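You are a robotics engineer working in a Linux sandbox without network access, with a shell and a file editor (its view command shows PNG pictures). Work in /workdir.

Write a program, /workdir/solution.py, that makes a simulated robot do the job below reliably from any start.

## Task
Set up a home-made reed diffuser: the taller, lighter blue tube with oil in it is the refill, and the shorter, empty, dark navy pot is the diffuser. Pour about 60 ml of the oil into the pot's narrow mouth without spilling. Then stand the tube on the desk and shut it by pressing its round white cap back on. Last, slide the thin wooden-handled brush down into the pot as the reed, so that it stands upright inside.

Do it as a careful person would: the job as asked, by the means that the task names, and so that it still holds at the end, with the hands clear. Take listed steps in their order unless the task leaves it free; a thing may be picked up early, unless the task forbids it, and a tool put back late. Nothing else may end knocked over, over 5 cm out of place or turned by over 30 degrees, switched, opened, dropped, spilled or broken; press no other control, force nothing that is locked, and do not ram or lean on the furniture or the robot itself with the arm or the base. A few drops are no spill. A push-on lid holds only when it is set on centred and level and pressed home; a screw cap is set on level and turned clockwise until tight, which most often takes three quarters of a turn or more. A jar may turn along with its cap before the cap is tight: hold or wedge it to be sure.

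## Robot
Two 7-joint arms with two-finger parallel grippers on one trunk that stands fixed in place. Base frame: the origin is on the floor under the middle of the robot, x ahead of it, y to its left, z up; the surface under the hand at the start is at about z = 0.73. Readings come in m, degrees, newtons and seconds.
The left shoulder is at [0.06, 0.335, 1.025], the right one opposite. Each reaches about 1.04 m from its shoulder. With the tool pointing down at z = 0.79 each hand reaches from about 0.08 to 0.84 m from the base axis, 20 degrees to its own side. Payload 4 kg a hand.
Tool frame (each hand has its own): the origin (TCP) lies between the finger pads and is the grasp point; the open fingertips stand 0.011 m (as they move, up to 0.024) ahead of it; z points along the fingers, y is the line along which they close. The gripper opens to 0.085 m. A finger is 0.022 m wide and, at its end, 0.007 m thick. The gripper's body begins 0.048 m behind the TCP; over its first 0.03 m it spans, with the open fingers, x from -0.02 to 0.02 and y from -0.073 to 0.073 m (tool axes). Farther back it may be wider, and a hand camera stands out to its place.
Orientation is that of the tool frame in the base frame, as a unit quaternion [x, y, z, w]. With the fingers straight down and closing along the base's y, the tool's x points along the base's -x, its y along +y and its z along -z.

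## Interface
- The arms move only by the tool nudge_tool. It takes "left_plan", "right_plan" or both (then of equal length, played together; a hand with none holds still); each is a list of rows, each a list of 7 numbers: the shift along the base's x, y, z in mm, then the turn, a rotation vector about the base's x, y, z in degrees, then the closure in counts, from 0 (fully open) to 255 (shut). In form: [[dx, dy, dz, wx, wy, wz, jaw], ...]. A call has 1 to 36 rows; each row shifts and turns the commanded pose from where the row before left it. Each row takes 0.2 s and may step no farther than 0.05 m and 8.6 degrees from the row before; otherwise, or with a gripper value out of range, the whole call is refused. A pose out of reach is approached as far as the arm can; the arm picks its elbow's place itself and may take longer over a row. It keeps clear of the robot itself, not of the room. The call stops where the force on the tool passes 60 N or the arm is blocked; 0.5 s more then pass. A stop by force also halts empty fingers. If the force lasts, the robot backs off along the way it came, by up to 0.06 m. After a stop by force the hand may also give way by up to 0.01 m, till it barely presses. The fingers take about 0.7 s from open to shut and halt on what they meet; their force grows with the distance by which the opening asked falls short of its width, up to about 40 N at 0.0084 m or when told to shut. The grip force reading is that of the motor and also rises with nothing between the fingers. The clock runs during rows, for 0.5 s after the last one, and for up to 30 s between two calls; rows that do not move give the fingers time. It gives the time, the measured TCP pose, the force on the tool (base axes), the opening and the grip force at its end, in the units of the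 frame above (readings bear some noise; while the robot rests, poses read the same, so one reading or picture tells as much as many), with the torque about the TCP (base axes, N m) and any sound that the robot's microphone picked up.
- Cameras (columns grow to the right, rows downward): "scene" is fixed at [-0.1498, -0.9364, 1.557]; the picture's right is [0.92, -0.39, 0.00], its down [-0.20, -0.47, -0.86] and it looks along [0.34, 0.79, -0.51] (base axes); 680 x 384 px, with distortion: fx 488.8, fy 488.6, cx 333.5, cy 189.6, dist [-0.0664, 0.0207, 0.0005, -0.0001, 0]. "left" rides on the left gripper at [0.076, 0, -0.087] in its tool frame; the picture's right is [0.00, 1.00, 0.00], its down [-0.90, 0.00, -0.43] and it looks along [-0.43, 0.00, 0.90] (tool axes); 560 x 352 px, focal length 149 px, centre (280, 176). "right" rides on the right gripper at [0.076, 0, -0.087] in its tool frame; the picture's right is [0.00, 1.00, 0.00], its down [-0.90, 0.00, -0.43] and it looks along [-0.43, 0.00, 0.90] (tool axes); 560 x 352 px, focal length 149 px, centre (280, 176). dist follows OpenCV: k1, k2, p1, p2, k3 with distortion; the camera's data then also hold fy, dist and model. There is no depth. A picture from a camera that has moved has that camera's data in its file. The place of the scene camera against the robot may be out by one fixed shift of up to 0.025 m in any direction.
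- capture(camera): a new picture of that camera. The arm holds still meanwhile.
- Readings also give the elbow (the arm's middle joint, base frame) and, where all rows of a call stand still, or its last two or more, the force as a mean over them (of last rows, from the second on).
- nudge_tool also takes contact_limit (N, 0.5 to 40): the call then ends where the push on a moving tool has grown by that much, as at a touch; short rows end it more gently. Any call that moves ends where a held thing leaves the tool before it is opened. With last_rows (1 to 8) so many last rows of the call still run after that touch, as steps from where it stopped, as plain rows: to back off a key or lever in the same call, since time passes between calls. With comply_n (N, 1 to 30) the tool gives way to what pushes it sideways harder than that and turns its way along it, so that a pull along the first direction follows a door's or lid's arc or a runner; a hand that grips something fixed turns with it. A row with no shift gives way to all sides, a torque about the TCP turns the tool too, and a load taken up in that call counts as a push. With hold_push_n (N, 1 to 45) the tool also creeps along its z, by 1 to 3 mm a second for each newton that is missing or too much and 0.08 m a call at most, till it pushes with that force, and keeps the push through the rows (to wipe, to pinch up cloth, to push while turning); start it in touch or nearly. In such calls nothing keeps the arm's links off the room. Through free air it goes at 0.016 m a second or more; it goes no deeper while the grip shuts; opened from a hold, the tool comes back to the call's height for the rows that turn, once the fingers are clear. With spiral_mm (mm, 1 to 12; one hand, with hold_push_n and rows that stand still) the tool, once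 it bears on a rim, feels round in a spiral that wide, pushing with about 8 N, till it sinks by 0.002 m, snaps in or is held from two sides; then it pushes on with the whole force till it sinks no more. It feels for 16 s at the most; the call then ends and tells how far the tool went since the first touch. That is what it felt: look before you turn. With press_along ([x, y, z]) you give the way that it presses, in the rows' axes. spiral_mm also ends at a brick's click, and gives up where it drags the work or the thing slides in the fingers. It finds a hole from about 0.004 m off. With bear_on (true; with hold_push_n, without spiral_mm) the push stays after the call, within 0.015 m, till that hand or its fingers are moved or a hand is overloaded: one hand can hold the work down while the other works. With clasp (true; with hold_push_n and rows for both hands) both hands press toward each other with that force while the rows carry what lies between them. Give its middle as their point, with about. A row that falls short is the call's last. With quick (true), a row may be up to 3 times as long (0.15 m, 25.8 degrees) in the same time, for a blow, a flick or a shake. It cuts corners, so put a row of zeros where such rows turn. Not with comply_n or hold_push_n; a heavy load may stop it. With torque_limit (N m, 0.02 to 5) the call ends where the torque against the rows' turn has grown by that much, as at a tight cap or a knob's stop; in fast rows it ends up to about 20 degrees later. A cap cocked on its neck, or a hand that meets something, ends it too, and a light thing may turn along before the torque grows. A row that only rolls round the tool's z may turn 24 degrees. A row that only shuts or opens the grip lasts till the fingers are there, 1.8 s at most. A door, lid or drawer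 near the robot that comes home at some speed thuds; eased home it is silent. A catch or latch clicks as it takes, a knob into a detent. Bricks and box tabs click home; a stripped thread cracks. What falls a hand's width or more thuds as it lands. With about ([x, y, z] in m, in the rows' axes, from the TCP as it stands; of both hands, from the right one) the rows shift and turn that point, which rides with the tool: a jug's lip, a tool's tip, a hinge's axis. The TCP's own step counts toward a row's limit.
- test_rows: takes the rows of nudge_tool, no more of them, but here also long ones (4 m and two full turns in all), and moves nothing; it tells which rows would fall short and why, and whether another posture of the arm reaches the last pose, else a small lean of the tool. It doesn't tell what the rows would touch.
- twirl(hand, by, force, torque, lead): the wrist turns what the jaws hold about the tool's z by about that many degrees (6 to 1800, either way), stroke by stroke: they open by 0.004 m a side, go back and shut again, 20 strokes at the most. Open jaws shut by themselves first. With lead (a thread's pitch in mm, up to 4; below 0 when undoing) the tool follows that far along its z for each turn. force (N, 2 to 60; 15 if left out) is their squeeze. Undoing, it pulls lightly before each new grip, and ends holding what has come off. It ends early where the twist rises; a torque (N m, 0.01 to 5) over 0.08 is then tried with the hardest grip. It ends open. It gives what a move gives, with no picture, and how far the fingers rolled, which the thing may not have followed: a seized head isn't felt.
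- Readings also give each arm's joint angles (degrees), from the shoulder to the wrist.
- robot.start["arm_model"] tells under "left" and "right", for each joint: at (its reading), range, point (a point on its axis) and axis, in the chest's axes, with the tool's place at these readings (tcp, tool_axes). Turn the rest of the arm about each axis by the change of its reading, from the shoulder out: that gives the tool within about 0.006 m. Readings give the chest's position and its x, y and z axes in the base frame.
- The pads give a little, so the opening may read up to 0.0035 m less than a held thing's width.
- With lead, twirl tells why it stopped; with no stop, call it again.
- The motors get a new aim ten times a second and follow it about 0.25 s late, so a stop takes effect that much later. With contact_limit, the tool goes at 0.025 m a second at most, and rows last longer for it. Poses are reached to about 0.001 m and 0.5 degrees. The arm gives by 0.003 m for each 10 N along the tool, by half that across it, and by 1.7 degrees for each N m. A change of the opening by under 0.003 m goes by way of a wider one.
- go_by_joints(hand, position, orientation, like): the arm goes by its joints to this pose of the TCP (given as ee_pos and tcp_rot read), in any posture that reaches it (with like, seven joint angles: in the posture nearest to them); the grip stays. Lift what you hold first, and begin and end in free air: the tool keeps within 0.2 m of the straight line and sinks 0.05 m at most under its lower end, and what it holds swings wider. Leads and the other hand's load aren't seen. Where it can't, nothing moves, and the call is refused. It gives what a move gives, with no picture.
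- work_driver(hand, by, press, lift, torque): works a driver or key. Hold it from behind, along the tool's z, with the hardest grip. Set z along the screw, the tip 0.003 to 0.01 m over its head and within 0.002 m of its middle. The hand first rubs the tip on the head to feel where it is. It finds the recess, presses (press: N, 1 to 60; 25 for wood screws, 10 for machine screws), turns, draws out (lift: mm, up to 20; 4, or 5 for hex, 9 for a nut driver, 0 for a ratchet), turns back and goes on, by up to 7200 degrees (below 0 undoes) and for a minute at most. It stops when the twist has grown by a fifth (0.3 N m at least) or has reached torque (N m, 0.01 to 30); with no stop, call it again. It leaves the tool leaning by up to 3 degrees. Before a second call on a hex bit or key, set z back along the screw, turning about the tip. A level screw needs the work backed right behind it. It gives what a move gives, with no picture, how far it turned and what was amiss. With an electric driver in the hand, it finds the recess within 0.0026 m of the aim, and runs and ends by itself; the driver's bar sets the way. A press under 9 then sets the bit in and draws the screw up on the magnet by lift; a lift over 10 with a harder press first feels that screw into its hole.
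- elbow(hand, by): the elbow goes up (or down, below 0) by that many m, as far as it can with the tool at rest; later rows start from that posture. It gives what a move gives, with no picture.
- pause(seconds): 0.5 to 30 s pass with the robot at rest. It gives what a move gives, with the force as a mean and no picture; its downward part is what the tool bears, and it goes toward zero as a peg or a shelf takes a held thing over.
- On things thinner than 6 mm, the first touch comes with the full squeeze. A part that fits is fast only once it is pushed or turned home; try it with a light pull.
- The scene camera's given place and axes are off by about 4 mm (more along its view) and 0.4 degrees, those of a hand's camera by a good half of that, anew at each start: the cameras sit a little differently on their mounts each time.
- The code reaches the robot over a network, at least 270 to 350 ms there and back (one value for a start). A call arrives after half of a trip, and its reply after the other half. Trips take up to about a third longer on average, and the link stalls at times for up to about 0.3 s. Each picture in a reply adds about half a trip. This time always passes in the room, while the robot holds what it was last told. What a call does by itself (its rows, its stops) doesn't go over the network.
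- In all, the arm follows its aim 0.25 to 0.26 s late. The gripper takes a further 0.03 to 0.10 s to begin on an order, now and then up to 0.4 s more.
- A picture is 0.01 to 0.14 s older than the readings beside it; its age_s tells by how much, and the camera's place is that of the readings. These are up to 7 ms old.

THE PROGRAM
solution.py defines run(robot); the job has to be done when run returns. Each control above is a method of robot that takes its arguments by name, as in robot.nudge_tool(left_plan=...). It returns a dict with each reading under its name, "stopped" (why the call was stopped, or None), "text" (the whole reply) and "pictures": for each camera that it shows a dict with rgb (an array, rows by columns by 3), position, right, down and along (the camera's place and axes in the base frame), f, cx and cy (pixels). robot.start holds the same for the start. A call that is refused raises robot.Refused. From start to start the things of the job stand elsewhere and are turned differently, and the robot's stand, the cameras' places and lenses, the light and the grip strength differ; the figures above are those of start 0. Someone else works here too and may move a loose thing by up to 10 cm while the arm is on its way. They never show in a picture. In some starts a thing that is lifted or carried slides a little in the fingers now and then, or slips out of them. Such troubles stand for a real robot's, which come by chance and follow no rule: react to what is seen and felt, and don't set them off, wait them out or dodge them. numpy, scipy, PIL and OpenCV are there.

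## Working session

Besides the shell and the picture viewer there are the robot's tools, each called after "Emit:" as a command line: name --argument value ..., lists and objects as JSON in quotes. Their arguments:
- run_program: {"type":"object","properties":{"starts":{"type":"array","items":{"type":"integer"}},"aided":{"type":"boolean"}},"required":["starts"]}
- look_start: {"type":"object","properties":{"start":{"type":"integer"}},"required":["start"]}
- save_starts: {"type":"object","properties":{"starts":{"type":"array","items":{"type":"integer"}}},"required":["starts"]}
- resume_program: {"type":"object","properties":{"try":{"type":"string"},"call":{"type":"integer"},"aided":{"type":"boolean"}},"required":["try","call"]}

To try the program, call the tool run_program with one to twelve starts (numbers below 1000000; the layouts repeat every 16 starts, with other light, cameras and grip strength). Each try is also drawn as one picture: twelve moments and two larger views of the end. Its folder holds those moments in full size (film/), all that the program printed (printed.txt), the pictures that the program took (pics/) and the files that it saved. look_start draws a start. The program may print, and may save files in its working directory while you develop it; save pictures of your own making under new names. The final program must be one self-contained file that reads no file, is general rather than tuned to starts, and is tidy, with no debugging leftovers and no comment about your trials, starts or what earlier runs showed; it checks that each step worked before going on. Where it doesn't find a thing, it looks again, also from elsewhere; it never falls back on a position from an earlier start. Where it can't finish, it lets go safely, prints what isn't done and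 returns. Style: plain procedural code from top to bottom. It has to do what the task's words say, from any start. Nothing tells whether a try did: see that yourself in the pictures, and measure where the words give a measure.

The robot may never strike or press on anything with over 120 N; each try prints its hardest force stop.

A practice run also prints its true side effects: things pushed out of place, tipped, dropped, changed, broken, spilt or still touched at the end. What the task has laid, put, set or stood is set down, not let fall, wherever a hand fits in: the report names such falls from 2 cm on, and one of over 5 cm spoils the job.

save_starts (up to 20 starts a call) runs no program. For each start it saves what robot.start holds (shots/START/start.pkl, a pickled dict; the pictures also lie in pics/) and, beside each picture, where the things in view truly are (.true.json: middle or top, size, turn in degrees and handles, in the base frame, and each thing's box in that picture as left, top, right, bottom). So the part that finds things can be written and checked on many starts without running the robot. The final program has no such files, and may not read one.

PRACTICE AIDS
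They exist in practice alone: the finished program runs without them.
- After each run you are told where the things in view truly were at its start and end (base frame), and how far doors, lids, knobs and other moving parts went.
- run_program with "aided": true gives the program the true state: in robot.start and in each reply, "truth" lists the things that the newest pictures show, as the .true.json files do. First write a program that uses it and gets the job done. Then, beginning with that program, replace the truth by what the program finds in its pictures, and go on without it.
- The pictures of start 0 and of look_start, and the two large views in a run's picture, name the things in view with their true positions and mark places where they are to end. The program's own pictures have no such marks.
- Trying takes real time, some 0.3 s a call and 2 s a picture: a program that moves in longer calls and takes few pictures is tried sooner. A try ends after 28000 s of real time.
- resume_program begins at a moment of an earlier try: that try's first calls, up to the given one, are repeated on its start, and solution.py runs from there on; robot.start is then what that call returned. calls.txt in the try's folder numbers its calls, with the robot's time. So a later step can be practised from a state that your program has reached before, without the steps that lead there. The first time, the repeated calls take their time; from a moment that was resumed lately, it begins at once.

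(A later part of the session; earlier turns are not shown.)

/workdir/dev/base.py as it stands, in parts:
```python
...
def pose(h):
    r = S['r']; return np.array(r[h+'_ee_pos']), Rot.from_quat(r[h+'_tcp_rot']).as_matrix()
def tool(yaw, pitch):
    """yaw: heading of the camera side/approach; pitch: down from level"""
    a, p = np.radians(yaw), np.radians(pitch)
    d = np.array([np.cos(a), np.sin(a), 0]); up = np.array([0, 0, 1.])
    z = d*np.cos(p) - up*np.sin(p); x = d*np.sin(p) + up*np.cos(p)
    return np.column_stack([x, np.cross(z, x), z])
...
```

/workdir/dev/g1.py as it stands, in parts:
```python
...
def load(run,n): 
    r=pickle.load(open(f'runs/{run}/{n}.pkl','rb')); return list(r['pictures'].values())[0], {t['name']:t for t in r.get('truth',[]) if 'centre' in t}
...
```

```bash
cd /workdir
cat > dev/c1.py <<'E'
import pickle,json,numpy as np,cv2
np.set_printoptions(precision=2,suppress=True,linewidth=200)
def truth(s):
    T={}
    for k in (s,s%16,s%16+16):
      for c in ['scene','left','right']:
        for t in json.load(open(f'shots/{k}/pics/000_{c}.true.json'))['things']:
            if 'centre' in t: T.setdefault(t['name'],np.array(t['centre']))
    T['ball tube cap']=T['dusting brush']+[-.05,.072,.007]
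    return T
def proj(p,X):
    v=X-p['position'];z=v@p['along'];return np.stack([v@p['right']/z*p['f']+p['cx']-.5,v@p['down']/z*p['f']+p['cy']-.5],-1)
if __name__=='__main__':
  tiles=[]
  for s in range(0,32,2):
    d=pickle.load(open(f'shots/{s}/start.pkl','rb'));T=truth(s);p=d['pictures']['right'];im=p['rgb'].astype(np.float32)
    top=im[:200].reshape(-1,3);L=top.sum(1);lo,hi=np.percentile(L,[70,85]);desk=np.median(top[(L>=lo)&(L<=hi)],0)
    o=[]
    for n,off in (('ball tube',[0,0,0]),('brush pot',[0,0,0]),('dusting brush',[0,0.02,0])):
        u=proj(p,T[n]+off).round().astype(int);o.append(im[min(max(u[1],0),351),min(u[0],559)]/desk)
    print(s,desk,*o)
    g=np.stack(np.meshgrid(np.arange(-.12,.1,.001),np.arange(-.13,.15,.001),[0.01],indexing='ij'),-1)[:,:,0]+T['dusting brush'];u=proj(p,g).astype(np.float32)
    tiles.append(cv2.remap(p['rgb'],u[...,0],u[...,1],cv2.INTER_CUBIC))
  cv2.imwrite('dev/v.png',np.vstack([np.hstack(tiles[i:i+4]) for i in range(0,16,4)])[...,::-1])
E
python3 dev/c1.py
```

```text
0 [209. 205. 187.] [0.28 0.32 0.39] [0.22 0.23 0.35] [0.81 0.71 0.56]
2 [207. 192. 172.] [0.33 0.41 0.51] [0.28 0.27 0.37] [0.86 0.78 0.66]
4 [236. 218. 194.] [0.35 0.39 0.46] [0.25 0.25 0.37] [0.86 0.77 0.63]
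6 [209. 195. 175.] [0.27 0.34 0.46] [0.23 0.23 0.35] [0.8  0.71 0.59]
8 [202. 185. 163.] [0.33 0.37 0.45] [0.27 0.27 0.36] [0.77 0.68 0.55]
10 [211. 194. 175.] [0.35 0.4  0.5 ] [0.27 0.27 0.37] [0.79 0.7  0.58]
12 [196. 186. 165.] [0.28 0.34 0.44] [0.28 0.27 0.39] [0.91 0.85 0.79]
14 [200. 173. 148.] [0.27 0.32 0.4 ] [0.2 0.2 0.3] [0.84 0.76 0.66]
16 [202. 186. 166.] [0.66 0.7  0.77] [0.22 0.23 0.35] [0.77 0.67 0.54]
18 [187. 172. 151.] [0.3  0.35 0.42] [0.27 0.26 0.36] [0.83 0.74 0.62]
20 [169. 165. 145.] [0.36 0.41 0.48] [0.25 0.26 0.38] [0.74 0.67 0.57]
22 [169. 155. 138.] [0.31 0.36 0.44] [0.25 0.25 0.36] [0.79 0.69 0.55]
24 [179. 169. 148.] [0.32 0.37 0.44] [0.28 0.28 0.34] [0.79 0.7  0.57]
26 [177. 160. 139.] [0.25 0.3  0.38] [0.21 0.21 0.3 ] [0.8  0.69 0.56]
28 [193. 179. 158.] [0.25 0.32 0.44] [0.23 0.23 0.34] [0.87 0.79 0.7 ]
30 [201. 189. 169.] [0.32 0.39 0.5 ] [0.21 0.22 0.32] [0.84 0.74 0.6 ]
```

View /workdir/dev/v.png

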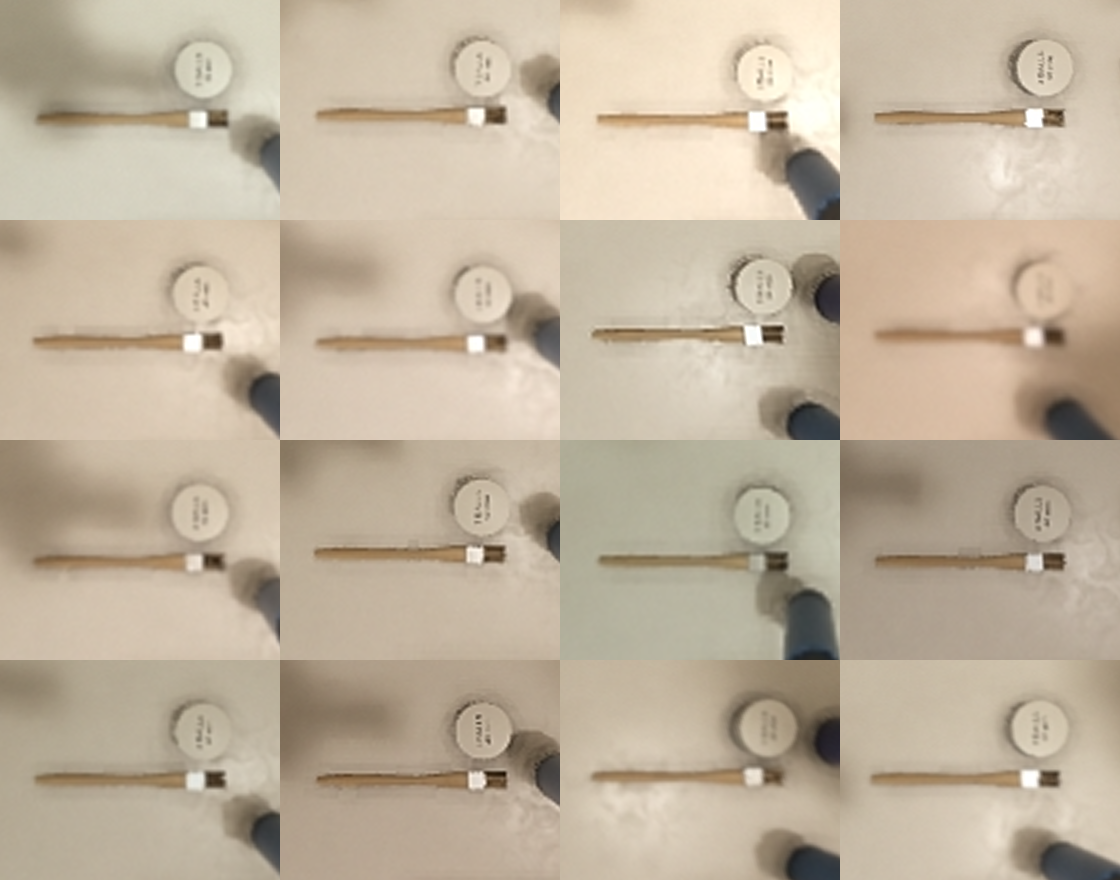

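```bash
cd /workdir
cat > dev/p1.py <<'E'
"""Sets up a reed diffuser: pours 60 ml from the tube into the pot, caps the tube, stands the brush in the pot.

Everything is found with the two hand cameras. A pose of a hand is (x, y, z, heading, pitch): the fingers
close along a level line, the camera is on top or leads along the heading, and the tool points down by pitch.
"""
from types import SimpleNamespace

import cv2
import numpy as np
from scipy.ndimage import map_coordinates
from scipy.optimize import least_squares
from scipy.spatial.transform import Rotation

# The desk and the sizes of the things, in metres.
DESK = 0.73
RADIUS = {"tube": 0.0245, "pot": 0.026, "cap": 0.028}
HEIGHT = {"tube": 0.135, "pot": 0.110, "cap": 0.022}
TUBE_BORE = 0.0215
POT_FLOOR = 0.006
BRUSH_HALF = 0.098
BRUSH_AXIS = 0.005

UP = np.array([0.0, 0.0, 1.0])


class Trouble(Exception):
    """A step did not work out and has to be begun again."""


# ---------------------------------------------------------------- geometry

def level(heading):
    """The level unit vector(s) along a heading in degrees."""
    angle = np.radians(heading)
    return np.stack([np.cos(angle), np.sin(angle), np.zeros_like(angle)], -1)


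def above(place, height):
    """The point(s) so high over a place on the desk."""
    xy = np.asarray(place, float)[..., :2]
    return np.concatenate([xy, np.full_like(xy[..., :1], DESK + height)], -1)


def unit(vector):
    return vector / np.maximum(np.linalg.norm(vector, axis=-1, keepdims=True), 1e-12)


def grid(*axes):
    """All combinations of the given values, one to a row."""
    return np.stack(np.meshgrid(*axes, indexing="ij"), -1).reshape(-1, len(axes))


def span(half, step):
    return np.arange(-half, half + step / 2, step)


def spokes(count, axis=UP):
    """Unit vectors all round an axis."""
    first = unit(np.cross(axis, np.eye(3)[np.argmin(np.abs(axis))]))
    return level(np.arange(count) * 360 / count) @ np.array([first, np.cross(axis, first), axis])


# ---------------------------------------------------------------- pictures

def prepare(raw, tcp, tool, opening, mount):
    """A picture in colours relative to the white desk, with the camera's and the tool's pose."""
    rgb = raw["rgb"].astype(np.float32)
    upper = rgb[:len(rgb) * 4 // 7].reshape(-1, 3)
    light = upper.sum(1)
    low, high = np.percentile(light, [75, 90])
    rgb = cv2.GaussianBlur(rgb / np.median(upper[(light >= low) & (light <= high)], 0), (0, 0), 0.6)
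    red, green, blue = np.moveaxis(rgb, 2, 0)
    warmth = (red - blue) / (red + blue + 0.1)
    grey = rgb.mean(2)
    white = (grey > 0.5) & (warmth > -0.02) & (warmth < 0.075) & (np.abs(2 * green - red - blue) < 0.1)
    return SimpleNamespace(
        rgb=rgb, grey=grey, white=white.astype(np.float32), blue=np.clip(-warmth / 0.08 - 0.4, 0, 1),
        wood=np.clip(warmth / 0.07 - 0.6, 0, 1), eye=raw["position"] + tool @ mount,
        axes=np.array([raw["right"], raw["down"], raw["along"]]), f=raw["f"],
        centre=np.array([raw["cx"], raw["cy"]]) - 0.5, tcp=tcp, tool=tool, opening=opening)


def project(pic, points):
    seen = (points - pic.eye) @ pic.axes.T
    return seen[..., :2] / np.maximum(seen[..., 2:], 1e-4) * pic.f + pic.centre


def pixels(layer, uv):
    return map_coordinates(layer, [uv[..., 1], uv[..., 0]], order=1)


def sample(pic, layer, points):
    """What a layer of the picture shows at points of the room; 0 outside the picture."""
    return pixels(layer, project(pic, points))


def fit_edges(pics, outline, guess, spread, reaches=(4, 2, 1.5)):
    """Fits outline(pic, values) -> (points, tangents, visible) to the edges in the pictures.

    Returns the values and the share of the visible outline that lies on an edge.
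    """
    values = guess = np.array(guess, float)
    for reach in reaches:
        steps, matches = span(reach, 0.125), []
        for pic in pics:
            points, tangents, visible = outline(pic, values)
            uv = project(pic, points)
            normal = unit(project(pic, points + 1e-4 * tangents) - uv)[:, ::-1] * [1, -1]
            visible = visible & np.all((uv > reach + 2) & (uv < 2 * pic.centre - reach - 2), axis=1)
            uv, normal = uv[visible], normal[visible]
            line = uv[:, None] + normal[:, None] * steps[:, None]
            half = 0.75 * normal[:, None]
            contrast = np.linalg.norm([pixels(pic.rgb[..., c], line + half) - pixels(pic.rgb[..., c], line - half)
                                       for c in range(3)], axis=0)
            peaks = np.zeros_like(contrast)
            middle = contrast[:, 1:-1]
            peaks[:, 1:-1] = middle * ((middle >= contrast[:, :-2]) & (middle >= contrast[:, 2:]))
            near = np.abs(steps - steps[peaks.argmax(1), None]) <= 1
            top = np.maximum(contrast - 0.85 * peaks.max(1, keepdims=True), 0) * near + 1e-9
            edge = uv + normal * (top @ steps / top.sum(1))[:, None]
            matches.append((pic, visible, edge, normal, np.clip(peaks.max(1) / 0.15, 0, 1)))
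        weights = np.concatenate([match[-1] for match in matches])
        if len(weights) < 8:
            return values, 0.0

        def misses(trial):
            return np.concatenate([((project(pic, outline(pic, trial)[0][visible]) - edge) * normal).sum(1)
                                   for pic, visible, edge, normal, _ in matches])

        values = least_squares(lambda trial: np.r_[misses(trial) * weights, 0.3 * (trial - guess) / spread],
                               values, x_scale=spread, loss="cauchy", f_scale=reach / 4).x
    return values, float(np.mean((np.abs(misses(values)) < 0.9) & (weights > 0.2)))


def fit_mount(pics):
    """How far the camera sits off its given place (tool axes), from the edges of the open fingertips."""
    def fingertips(pic, shift):
        inner, outer = pic.opening / 2, pic.opening / 2 + 0.007
        corners = np.array([(-0.011, inner, -0.012), (-0.011, inner, 0.011), (0.011, inner, 0.011),
                            (0.011, outer, 0.011), (0.011, outer, -0.012)])
        sides = np.repeat(np.diff(corners, axis=0), 8, 0)
        points = np.repeat(corners[:-1], 8, 0) + sides * np.tile(np.linspace(0.2, 0.8, 8), 4)[:, None]
        points, sides = (np.vstack([part, part * [1, -1, 1]]) for part in (points, sides))
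        return pic.tcp + (points - shift) @ pic.tool.T, sides @ pic.tool.T, np.ones(len(points), bool)

    guesses = grid(span(0.003, 0.003), span(0.003, 0.003), [0])
    return max((fit_edges(pics, fingertips, guess, 0.005, (3, 1.5)) for guess in guesses), key=lambda fit: fit[1])


# ---------------------------------------------------------------- finding things on the desk

def vessel_scores(pic, name, places):
    """How much the picture looks as if the tube or the pot stood at each place."""
    radius, height = RADIUS[name], HEIGHT[name]
    foot = above(places, 0)[:, None]
    away = unit((foot - pic.eye) * [1, 1, 0]) * radius
    aside = np.cross(UP, away)
    axis = foot + np.linspace(0.1, 1, 6)[:, None] * height * UP
    top = axis[:, -1:]
    inside = np.concatenate([axis + 0.7 * aside, axis - 0.7 * aside, top + 0.85 * radius * spokes(10),
                             foot - 0.6 * away], 1)
    outside = np.concatenate([axis[:, 1::2] + 1.5 * aside, axis[:, 1::2] - 1.5 * aside, top + 1.35 * away,
                              top + away + aside, top + away - aside, foot - 1.6 * away], 1)
    inside = project(pic, inside)
    blueness = pixels(pic.blue, inside)
    red, green, blue = ((pixels(pic.rgb[..., c], inside) * blueness).sum(1) for c in range(3))
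    hue = (green - red) / np.maximum(blue - red, 1e-6)
    fits = (hue > 0.2) & (hue < 0.75) if name == "tube" else np.abs(hue) < 0.2
    return (blueness.mean(1) - sample(pic, pic.blue, outside).mean(1)) * fits


def cap_scores(pic, places):
    """How much each place looks like the cap: a white disc on the desk that is lighter than its edge."""
    top, ring = above(places, HEIGHT["cap"])[:, None], RADIUS["cap"] * spokes(20)
    inner, outer = sample(pic, pic.grey, top + 0.84 * ring), sample(pic, pic.grey, top + 1.13 * ring)
    edge = np.tanh((inner - outer) / (inner + 0.01) / 0.05).mean(1)
    white = sample(pic, pic.white, top + 0.8 * ring).mean(1)
    around = sample(pic, pic.white, top + 2.2 * ring).mean(1)
    return edge * white * np.minimum(around / 0.55, 1)


def brush_scores(pic, places):
    """How much each (x, y, heading of the bristles) looks like the brush: a wooden strip, a ferrule, dark bristles."""
    middle = above(places, BRUSH_AXIS)[:, None]
    along, aside = level(places[:, 2])[:, None], level(places[:, 2] + 90)[:, None]

    def mean(layer, stations, offsets):
        steps = grid(stations, offsets) / 1000
        return sample(pic, layer, middle + steps[:, :1] * along + steps[:, 1:] * aside).mean(1)

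    handle = np.linspace(-92, 50, 10)
    wood = mean(pic.wood, handle, [-2.5, 2.5]) - mean(pic.wood, handle, [-13, 13])
    desk = np.minimum(mean(pic.white, handle[::2], [-22, 22]) / 0.7, 1)
    tip = mean(pic.wood, [-95, -90], [0]) - mean(pic.wood, [-101, -106], [0])
    ferrule = mean(pic.wood, [46, 52], [-3, 3]) - mean(pic.wood, [59, 65], [-3, 3])
    bristles = mean(pic.grey, [80, 90], [-17, 17]) - mean(pic.grey, [78, 86, 94], [-5, 5])
    return desk * wood * (0.5 + 0.15 * tip + 0.15 * ferrule + 0.2 * np.tanh(bristles / 0.2))


def scores(pic, name, places):
    if name == "brush":
        return brush_scores(pic, places)
    return cap_scores(pic, places) if name == "cap" else vessel_scores(pic, name, places)


def search(pic, name, middle=(0.48, 0.0), half=(0.32, 0.6)):
    """The best place for a thing within a rectangle of the desk, and its score."""
    places = grid(span(half[0], 0.004), span(half[1], 0.004)) + middle[:2]
    if name == "brush":
        points = above(places, BRUSH_AXIS)
        around = sample(pic, pic.white, points[:, None] + 0.024 * spokes(8)).mean(1)
        places = places[np.argsort(-sample(pic, pic.wood, points) * (around > 0.55))[:500]]
        places = np.c_[np.repeat(places, 60, 0), np.tile(np.arange(0, 360, 6), len(places))]
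        nudges = grid(span(0.004, 0.002), span(0.004, 0.002), span(3, 1.5))
    else:
        layer, height = (pic.white, HEIGHT[name]) if name == "cap" else (pic.blue, 0.9 * HEIGHT[name])
        share = sample(pic, layer, above(places, height)[:, None] + 0.8 * RADIUS[name] * spokes(4)).mean(1)
        places = places[share >= 0.4 * share.max()]
        nudges = grid(span(0.004, 0.002), span(0.004, 0.002))
    leads = places[np.argsort(-scores(pic, name, places))[:8]]
    for size in (1, 0.5, 0.25):
        places = np.vstack(leads[:, None] + size * nudges)
        marks = scores(pic, name, places)
        leads = places[np.argsort(-marks)[:2]]
    return leads[0], marks.max()
E
cat > dev/t1.py <<'E'
import sys,pickle,time; sys.path.insert(0,'dev')
from p1 import *
from c1 import truth
np.set_printoptions(precision=1,suppress=True,linewidth=200)
N={'tube':'ball tube','pot':'brush pot','cap':'ball tube cap','brush':'dusting brush'}
def getpic(d,h,mount=np.zeros(3)):
    return prepare(d['pictures'][h],np.array(d[h+'_ee_pos']),Rotation.from_quat(d[h+'_tcp_rot']).as_matrix(),d[h+'_grip_width'],mount)
if __name__=='__main__':
  t0=time.time()
  for s in range(32):
    d=pickle.load(open(f'shots/{s}/start.pkl','rb'));T=truth(s);o=''
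    for h in ('left','right'):
        p=getpic(d,h)
        for n in N:
            x,sc=search(p,n);e=np.linalg.norm(x[:2]-T[N[n]][:2])*1000
            o+=f" {n[0]} {sc:.2f} {e:3.0f}"+(f" {x[2]:3.0f}" if n=='brush' else '')+('!' if e>15 else ' ')
        o+=' |'
    print(f'{s:2d}',o)
  print(time.time()-t0)
E
python3 dev/t1.py
```

```text
 0  t 0.94   1  p 0.81   0  c 0.98   3  b 0.84   3  90  | t 0.66   3  p 0.91  16! c 1.00   1  b 0.97   1  90  |
 1  t 1.00   4  p 0.77   2  c 0.99   4  b 0.96   4  90  | t 0.68   2  p 0.93   2  c 1.00   3  b 0.98   3  90  |
 2  t 0.91   2  p 0.57  12  c 0.95   1  b 0.87   3  91  | t 0.65   3  p 0.64   7  c 0.97   2  b 0.92   3  90  |
 3  t 0.92   5  p 0.38 797! c 0.95   2  b 0.85   1  90  | t 0.83   1  p 0.64   4  c 1.00   2  b 0.88   3  90  |
 4  t 0.97   5  p 0.74   3  c 0.95   6  b 0.89   5  90  | t 0.72   2  p 0.91   3  c 0.84 301! b 0.91   3  90  |
 5  t 0.73   2  p 0.61  16! c 0.96   2  b 0.95   3  90  | t 0.84   4  p 0.66   7  c 0.97   5  b 0.96   2  90  |
 6  t 0.66   4  p 0.79   2  c 0.99   1  b 0.96   2  90  | t 1.00   3  p 0.98   3  c 0.99   2  b 0.98   3  90  |
 7  t 0.75   1  p 0.51  10  c 0.97   3  b 0.84   2  90  | t 0.77   3  p 0.59   5  c 0.85 300! b 0.92   4  90  |
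 8  t 0.89   4  p 0.65   1  c 0.99   3  b 0.90   2  90  | t 0.76   5  p 0.55   8  c 0.91 299! b 0.92   4  90  |
 9  t 0.62   4  p 0.67  10  c 0.99   4  b 0.99   5  90  | t 0.96   8  p 0.60  14  c 0.96   3  b 0.90   2  90  |
10  t 0.80   2  p 0.51  13  c 0.98   3  b 0.76   2  89  | t 0.56   3  p 0.68   6  c 0.99   5  b 0.92   4  90  |
11  t 0.78   3  p 0.65  10  c 0.97   6  b 0.82   6  90  | t 0.70   3  p 0.64   6  c 0.89   5  b 0.89   2  90  |
12  t 0.92   3  p 0.73   3  c 0.70   7  b 0.98   5  90  | t 0.95   7  p 0.70   6  c 0.99   4  b 0.89   4  90  |
13  t 0.79   4  p 0.56  16! c 0.91   1  b 0.72   1  90  | t 0.62   2  p 0.78   1  c 1.00   4  b 0.93   4  90  |
14  t 0.97   1  p 0.81   2  c 0.99   3  b 0.98   3  90  | t 0.64   2  p 0.49  17! c 0.91 296! b 0.58   3  90  |
15  t 0.98   3  p 0.64   3  c 0.95   1  b 0.97   2  90  | t 0.80   4  p 0.79   3  c 0.99   3  b 0.90   2  90  |
16  t 0.96   1  p 0.81   3  c 0.99   2  b 0.92   3  90  | t 0.30   4  p 0.92   7  c 1.00   4  b 0.97   4  90  |
17  t 0.95   5  p 0.72   2  c 0.97   4  b 0.89   4  90  | t 0.79   1  p 0.92   5  c 0.95   2  b 0.94   2  90  |
18  t 0.92   2  p 0.64  12  c 0.96   4  b 0.86   3  91  | t 0.80   4  p 0.77   7  c 0.93   5  b 0.98   4  89  |
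19  t 0.79   7  p 0.56  15  c 0.96   6  b 0.78   5  90  | t 0.70   2  p 0.72   5  c 0.99   2  b 0.97   3  90  |
20  t 1.00   5  p 0.75   3  c 0.95   4  b 0.97   4  90  | t 0.78   4  p 0.88   6  c 0.99   4  b 0.85   4  90  |
21  t 0.74   4  p 0.50  15  c 0.97   7  b 0.88   6  90  | t 0.77   4  p 0.61  12  c 0.93   3  b 0.94   4  90  |
22  t 0.71   1  p 0.75  11  c 0.98   2  b 0.88   1  90  | t 0.84   4  p 0.78   5  c 0.98   4  b 0.97   3  90  |
23  t 0.90   5  p 0.61  14  c 0.97   4  b 0.85   5  90  | t 0.68   4  p 0.58  11  c 0.78 294! b 0.84   3  89  |
24  t 0.86   5  p 0.62  21! c 0.99   3  b 0.92   3  90  | t 0.76   1  p 0.50   2  c 0.92 298! b 0.95   1  90  |
25  t 0.76   3  p 0.58   7  c 0.97   4  b 0.88   5  90  | t 0.72   1  p 0.62  13  c 0.99 297! b 0.70   4  90  |
26  t 0.95   1  p 0.90   1  c 0.98   3  b 0.66   5  90  | t 0.64   2  p 0.77   2  c 1.00   2  b 0.99   2  90  |
27  t 0.62   3  p 0.71   7  c 0.97   4  b 0.92   5  90  | t 0.89   2  p 0.54   4  c 0.68 362! b 0.88   3  90  |
28  t 0.82   2  p 0.70  11  c 0.96   1  b 0.98   2  90  | t 0.92   7  p 0.70   7  c 1.00   2  b 0.84   5  90  |
29  t 0.90   2  p 0.67  11  c 0.98   3  b 0.83   2  90  | t 0.63   2  p 0.86   2  c 1.00   5  b 0.85   3  91  |
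30  t 0.99   1  p 0.97   0  c 0.98   2  b 0.97   1  90  | t 0.87   6  p 0.83   8  c 0.99   6  b 0.93   4  90  |
31  t 0.86   3  p 0.48   7  c 0.99   3  b 0.94   3  90  | t 0.80   2  p 0.91   2  c 0.99   2  b 0.98   3  90  |
56.82646441459656
```

```bash
cd /workdir; cat > dev/t2.py <<'E'
import sys; sys.path.insert(0,'dev')
from t1 import *
rows=[]
for s,h,n in ((3,'left','pot'),(24,'left','pot'),(14,'right','pot'),(16,'right','tube'),(10,'right','tube'),(23,'right','cap'),(27,'right','cap'),(25,'right','cap')):
    d=pickle.load(open(f'shots/{s}/start.pkl','rb'));T=truth(s);p=getpic(d,h)
    x,sc=search(p,n);print(s,n,x*1000,sc,search(p,n,T[N[n]],(.01,.01))[1])
    u=project(p,T[N[n]]).astype(int);sl=np.s_[u[1]-26:u[1]+26,u[0]-26:u[0]+26]
    g=lambda a:cv2.resize(np.clip(np.broadcast_to(np.atleast_3d(a[sl]),(52,52,3))*220,0,255).astype(np.uint8),None,fx=4,fy=4,interpolation=0)
    rows.append(np.vstack([g(p.rgb),g(p.blue if n!='cap' else p.white)]))
cv2.imwrite('dev/v.png',np.hstack(rows)[...,::-1])
E
python3 dev/t2.py
```

```text
3 pot [ 566.  -581.5] 0.38091445 0.41509122
24 pot [424.  -4.] 0.617556 0.617556
14 pot [353.   42.5] 0.49312404 0.49312404
16 tube [440. -72.] 0.2951211 0.2951211
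10 tube [400. -73.] 0.55883044 0.55883044
23 cap [ 693.5 -127. ] 0.77924776 0.71200943
27 cap [ 760.5 -173. ] 0.6830478 0.6167358
25 cap [ 696.  -170.5] 0.99021035 0.86541
```

View /workdir/dev/v.png

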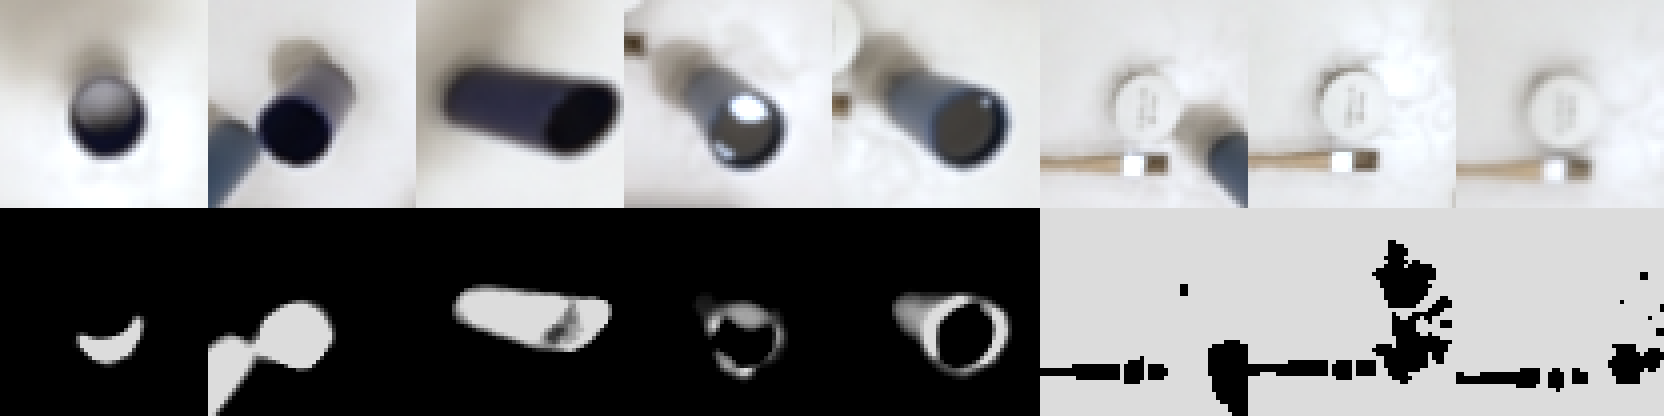

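```bash
cd /workdir; python3 - <<'E'
s=open('dev/p1.py').read()
a=s.index("    white = (grey > 0.5)"); b=s.index("def project(")
s=s[:a]+'''    neutral = (warmth > np.where(grey > 0.85, -0.06, -0.02)) & (warmth < 0.075)
    white = (grey > 0.5) & neutral & (np.abs(2 * green - red - blue) < 0.1)
    return SimpleNamespace(
        rgb=rgb, grey=grey, white=white.astype(np.float32),
        blue=np.clip(-warmth / 0.08 - 0.4, 0, 1) * (grey < 0.8),
        dark=np.clip((0.78 - grey) / 0.2, 0, 1) * np.clip(1.5 - warmth / 0.03, 0, 1),
        wood=np.clip(warmth / 0.07 - 0.6, 0, 1),
        ink=cv2.morphologyEx(grey, cv2.MORPH_BLACKHAT, np.ones((5, 5))),
        eye=raw["position"] + tool @ mount, axes=np.array([raw["right"], raw["down"], raw["along"]]),
        f=raw["f"], centre=np.array([raw["cx"], raw["cy"]]) - 0.5, tcp=tcp, tool=tool, opening=opening)


'''+s[b:]
s=s.replace('''    inside = project(pic, inside)
''','''    inside, outside = project(pic, inside), project(pic, outside)
''').replace('''    return (blueness.mean(1) - sample(pic, pic.blue, outside).mean(1)) * fits
''','''    shape = sum(pixels(layer, inside).mean(1) - pixels(layer, outside).mean(1) for layer in (pic.blue, pic.dark))
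    return shape / 2 * fits * np.minimum(blueness.mean(1) / 0.25, 1)
''')
s=s.replace("a white disc on the desk that is lighter than its edge","a printed white disc that is lighter than its edge").replace('''    return edge * white * np.minimum(around / 0.55, 1)
''','''    label = top + np.vstack([0.15 * ring[::4], 0.35 * ring[::2]])
    ink = sample(pic, pic.ink, label).mean(1) - np.median(sample(pic, pic.ink, top + 0.7 * ring[::2]), 1)
    return edge * white * np.minimum(around / 0.55, 1) * np.clip(0.4 + ink / 0.02, 0.3, 1)
''')
a=s.index("def scores(")
s=s[:a]+'''def scores(pics, name, places):
    """The score of each place in the two pictures that show the thing best."""
    marks = [brush_scores(pic, places) if name == "brush" else cap_scores(pic, places) if name == "cap"
             else vessel_scores(pic, name, places) for pic in pics]
    return np.sort(marks, 0)[-2:].mean(0)


def likely_places(pic, name, places):
    """Those of the places that have about the thing's colour; for the brush, each with all headings."""
    if name == "brush":
        points = above(places, BRUSH_AXIS)
        around = sample(pic, pic.white, points[:, None] + 0.024 * spokes(8)).mean(1)
        places = places[np.argsort(-sample(pic, pic.wood, points) * (around > 0.55))[:500]]
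        return np.c_[np.repeat(places, 60, 0), np.tile(np.arange(0, 360, 6), len(places))]
    layer, height = (pic.white, HEIGHT[name]) if name == "cap" else (pic.blue, 0.9 * HEIGHT[name])
    share = sample(pic, layer, above(places, height)[:, None] + 0.8 * RADIUS[name] * spokes(4)).mean(1)
    return places[share >= (0.7 if name == "cap" else 0.2) * share.max()]


def search(pics, name, middle=(0.48, 0.0), half=(0.32, 0.6)):
    """The best place for a thing within a rectangle of the desk, and its score (1 at best)."""
    field = grid(span(half[0], 0.004), span(half[1], 0.004)) + middle[:2]
    leads = []
    for pic in pics:
        places = likely_places(pic, name, field)
        leads.extend(places[np.argsort(-scores([pic], name, places))[:12]])
    nudges = grid(span(0.004, 0.002), span(0.004, 0.002), *([span(3, 1.5)] if name == "brush" else []))
    for size in (1, 0.5, 0.25):
        places = np.vstack([lead + size * nudges for lead in leads])
        marks = scores(pics, name, places)
        leads = places[np.argsort(-marks)[:2]]
    return leads[0], marks.max()
'''
open('dev/p1.py','w').write(s)
s=open('dev/t1.py').read()
a=s.index("        for n in N:"); 
s=s[:s.index("    for h in ('left'")]+'''    P=[getpic(d,h) for h in ('left','right')]
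    for n in N:
        x,sc=search(P,n);e=np.linalg.norm(x[:2]-T[N[n]][:2])*1000
        f=grid(span(.32,.004),span(.6,.004))+(.48,0);f=f[np.linalg.norm(f-T[N[n]][:2],axis=1)>(.16 if n=='brush' else .05)]
        w1=w2=0
        for p in P:
            c=likely_places(p,n,f);m=scores([p],n,c);w1=max(w1,m.max());w2=max(w2,scores(P,n,c[np.argsort(-m)[:200]]).max())
        A.setdefault(n,[]).append((sc,e,w1,w2,min(search([p],n,x,(.01,.01))[1] for p in P)))
  np.set_printoptions(precision=2)
  for n in N: print(n,'score,err,false1,false2,single: min',np.min(A[n],0),'med',np.median(A[n],0),'max',np.max(A[n],0))
  print(time.time()-t0)
'''
s=s.replace("  t0=time.time()","  t0=time.time();A={}")
open('dev/t1.py','w').write(s)
E
python3 dev/t1.py
cat > dev/t3.py <<'E'
import sys,glob,json; sys.path.insert(0,'dev')
from t1 import *
CAM=np.array([[0,1,0],[-.9020,0,-.4318],[-.4318,0,.9020]])
def filepic(f,opening=0.0852,mount=np.zeros(3)):
    r={k:np.array(v) if isinstance(v,list) else v for k,v in json.load(open(f[:-4]+'.json')).items()};r['rgb']=cv2.imread(f)[...,::-1]
    tool=np.array([r['right'],r['down'],r['along']]).T@CAM
    return prepare(r,r['position']-tool@[.0755,0,-.0866],tool,opening,mount)
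if __name__=='__main__':
  for s in range(6):
    d=pickle.load(open(f'shots/{s}/start.pkl','rb'))
    for h in ('left','right'):
        p=getpic(d,h);print(s,h,p.tool.T@(p.eye-p.tcp)*1000,np.degrees(Rotation.from_matrix(p.axes@p.tool@CAM.T).as_rotvec()).round(2).tolist(),p.opening)
  for run,k in (('003_start0',[0,1,2,3,4]),('004_start3',[0,1,2,10]),('008_start19',[0,1,11,19]),('009_start10',[0,1,2])):
    F=sorted(glob.glob(f'runs/{run}/pics/*right.png'))
    for i in k:
        m,sup=fit_mount([filepic(F[i])]);print(run,i,m*1000,round(sup,2))
E
python3 dev/t3.py
```

```text
tube score,err,false1,false2,single: min [0.67 0.5  0.21 0.12 0.44] med [0.81 2.24 0.4  0.2  0.81] max [0.9  7.38 0.61 0.31 0.9 ]
pot score,err,false1,false2,single: min [0.61 0.5  0.27 0.14 0.57] med [0.79 2.24 0.4  0.22 0.78] max [0.93 7.02 0.61 0.31 0.92]
cap score,err,false1,false2,single: min [0.65 0.5  0.41 0.26 0.62] med [0.95 1.93 0.51 0.32 0.95] max [0.99 3.91 0.71 0.47 0.99]
brush score,err,false1,false2,single: min [0.64 0.5  0.15 0.1  0.58] med [0.86 2.5  0.2  0.13 0.87] max [0.96 4.53 0.47 0.24 0.96]
81.54540300369263
0 left [ 75.1  -0.8 -86.7] [-0.01, 0.02, 0.12] 0.0854
0 right [ 75.5   1.2 -86.5] [0.01, 0.07, 0.0] 0.0851
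1 left [ 75.2   0.3 -86.4] [-0.04, 0.0, -0.06] 0.0852
1 right [ 76.9   0.4 -86.8] [-0.05, 0.02, -0.07] 0.0854
2 left [ 75.4  -0.6 -86.4] [-0.05, 0.08, 0.0] 0.0852
2 right [ 75.8   1.  -86.9] [-0.05, 0.06, -0.0] 0.0853
3 left [ 75.2   0.4 -86.6] [-0.09, 0.11, -0.08] 0.0855
3 right [ 76.6   0.3 -86.6] [-0.09, 0.08, -0.09] 0.0854
4 left [ 75.6   0.9 -86.6] [0.0, 0.07, -0.02] 0.0854
4 right [ 76.3  -1.  -87.1] [-0.08, 0.01, 0.01] 0.0852
5 left [ 75.7   0.5 -86.4] [-0.08, 0.04, 0.04] 0.0851
5 right [ 76.9  -0.7 -86.5] [-0.06, -0.01, 0.02] 0.0853
003_start0 0 [-0.2 -1.1  4. ] 0.72
003_start0 1 [-0.5 -0.8  2.2] 0.73
003_start0 2 [-0.4 -0.7  2.7] 0.75
003_start0 3 [-0.3 -0.8  4.1] 0.78
003_start0 4 [-0.5 -0.9  4.2] 0.7
004_start3 0 [1.1 0.8 0.7] 0.91
004_start3 1 [0.9 0.7 0.7] 0.77
004_start3 2 [ 5.3  3.2 -2.5] 0.81
004_start3 10 [1.1 0.6 3.4] 0.75
008_start19 0 [-1.4 -0.2  3.2] 0.8
008_start19 1 [-1.3 -0.3  3.2] 0.67
008_start19 11 [ 2.4  2.6 -3.2] 0.75
008_start19 19 [-2.   3.4  2.4] 0.5
009_start10 0 [ 4.6 -1.   0.1] 0.84
009_start10 1 [ 4.  -1.2  0.9] 0.75
009_start10 2 [ 3.9 -1.1  1.1] 0.8
```

```bash
cd /workdir; cat > dev/t4.py <<'E'
import sys; sys.path.insert(0,'dev')
from t3 import *
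for f,e in zip(sorted(glob.glob('runs/011_start10/pics/*right.png'))[-6:],([0.3991,-0.0698,0.8136],[0.3985,-0.0707,0.8233],[0.3977,-0.0709,0.8335],[0.3969,-0.072,0.8442],[0.3982,-0.0719,0.854],[0.3979,-0.0708,0.8638])):
    p=filepic(f);print(p.tool.T@(p.eye-e)*1000)
T=[]
for run,i in (('003_start0',3),('004_start3',1),('008_start19',1),('009_start10',1)):
    f=sorted(glob.glob(f'runs/{run}/pics/*right.png'))[i];p=filepic(f);m,_=fit_mount([p]);p=filepic(f,mount=m)
    x0,y0,k=160,190,7
    im=cv2.resize((255*(cv2.imread(f)[y0:y0+75,x0:x0+240]/255)**.6).astype(np.uint8),None,fx=k,fy=k,interpolation=cv2.INTER_CUBIC)
    i_,o=.0426,.0496
    for sg in (1,-1):
        C=np.array([(-0.011,i_,-0.012),(-0.011,i_,0.011),(0.011,i_,0.011),(0.011,o,0.011),(0.011,o,-0.012)])*[1,sg,1]
        u=(project(p,p.tcp+C@p.tool.T)-[x0,y0]+.5)*k
        cv2.polylines(im,[u.round().astype(np.int32)],False,(0,255,0),1)
    T.append(np.hstack([im[:,70:520],im[:,-520:-70]]))
cv2.imwrite('dev/v.png',np.vstack([np.hstack(T[:2]),np.hstack(T[2:])]))
E
python3 dev/t4.py
```

```text
[ 76.    1.  -85.8]
[ 76.2   0.7 -85.9]
[ 76.    1.  -85.7]
[ 76.2   0.9 -85.5]
[ 76.1   0.7 -85.5]
[ 76.1   0.8 -85.5]
```

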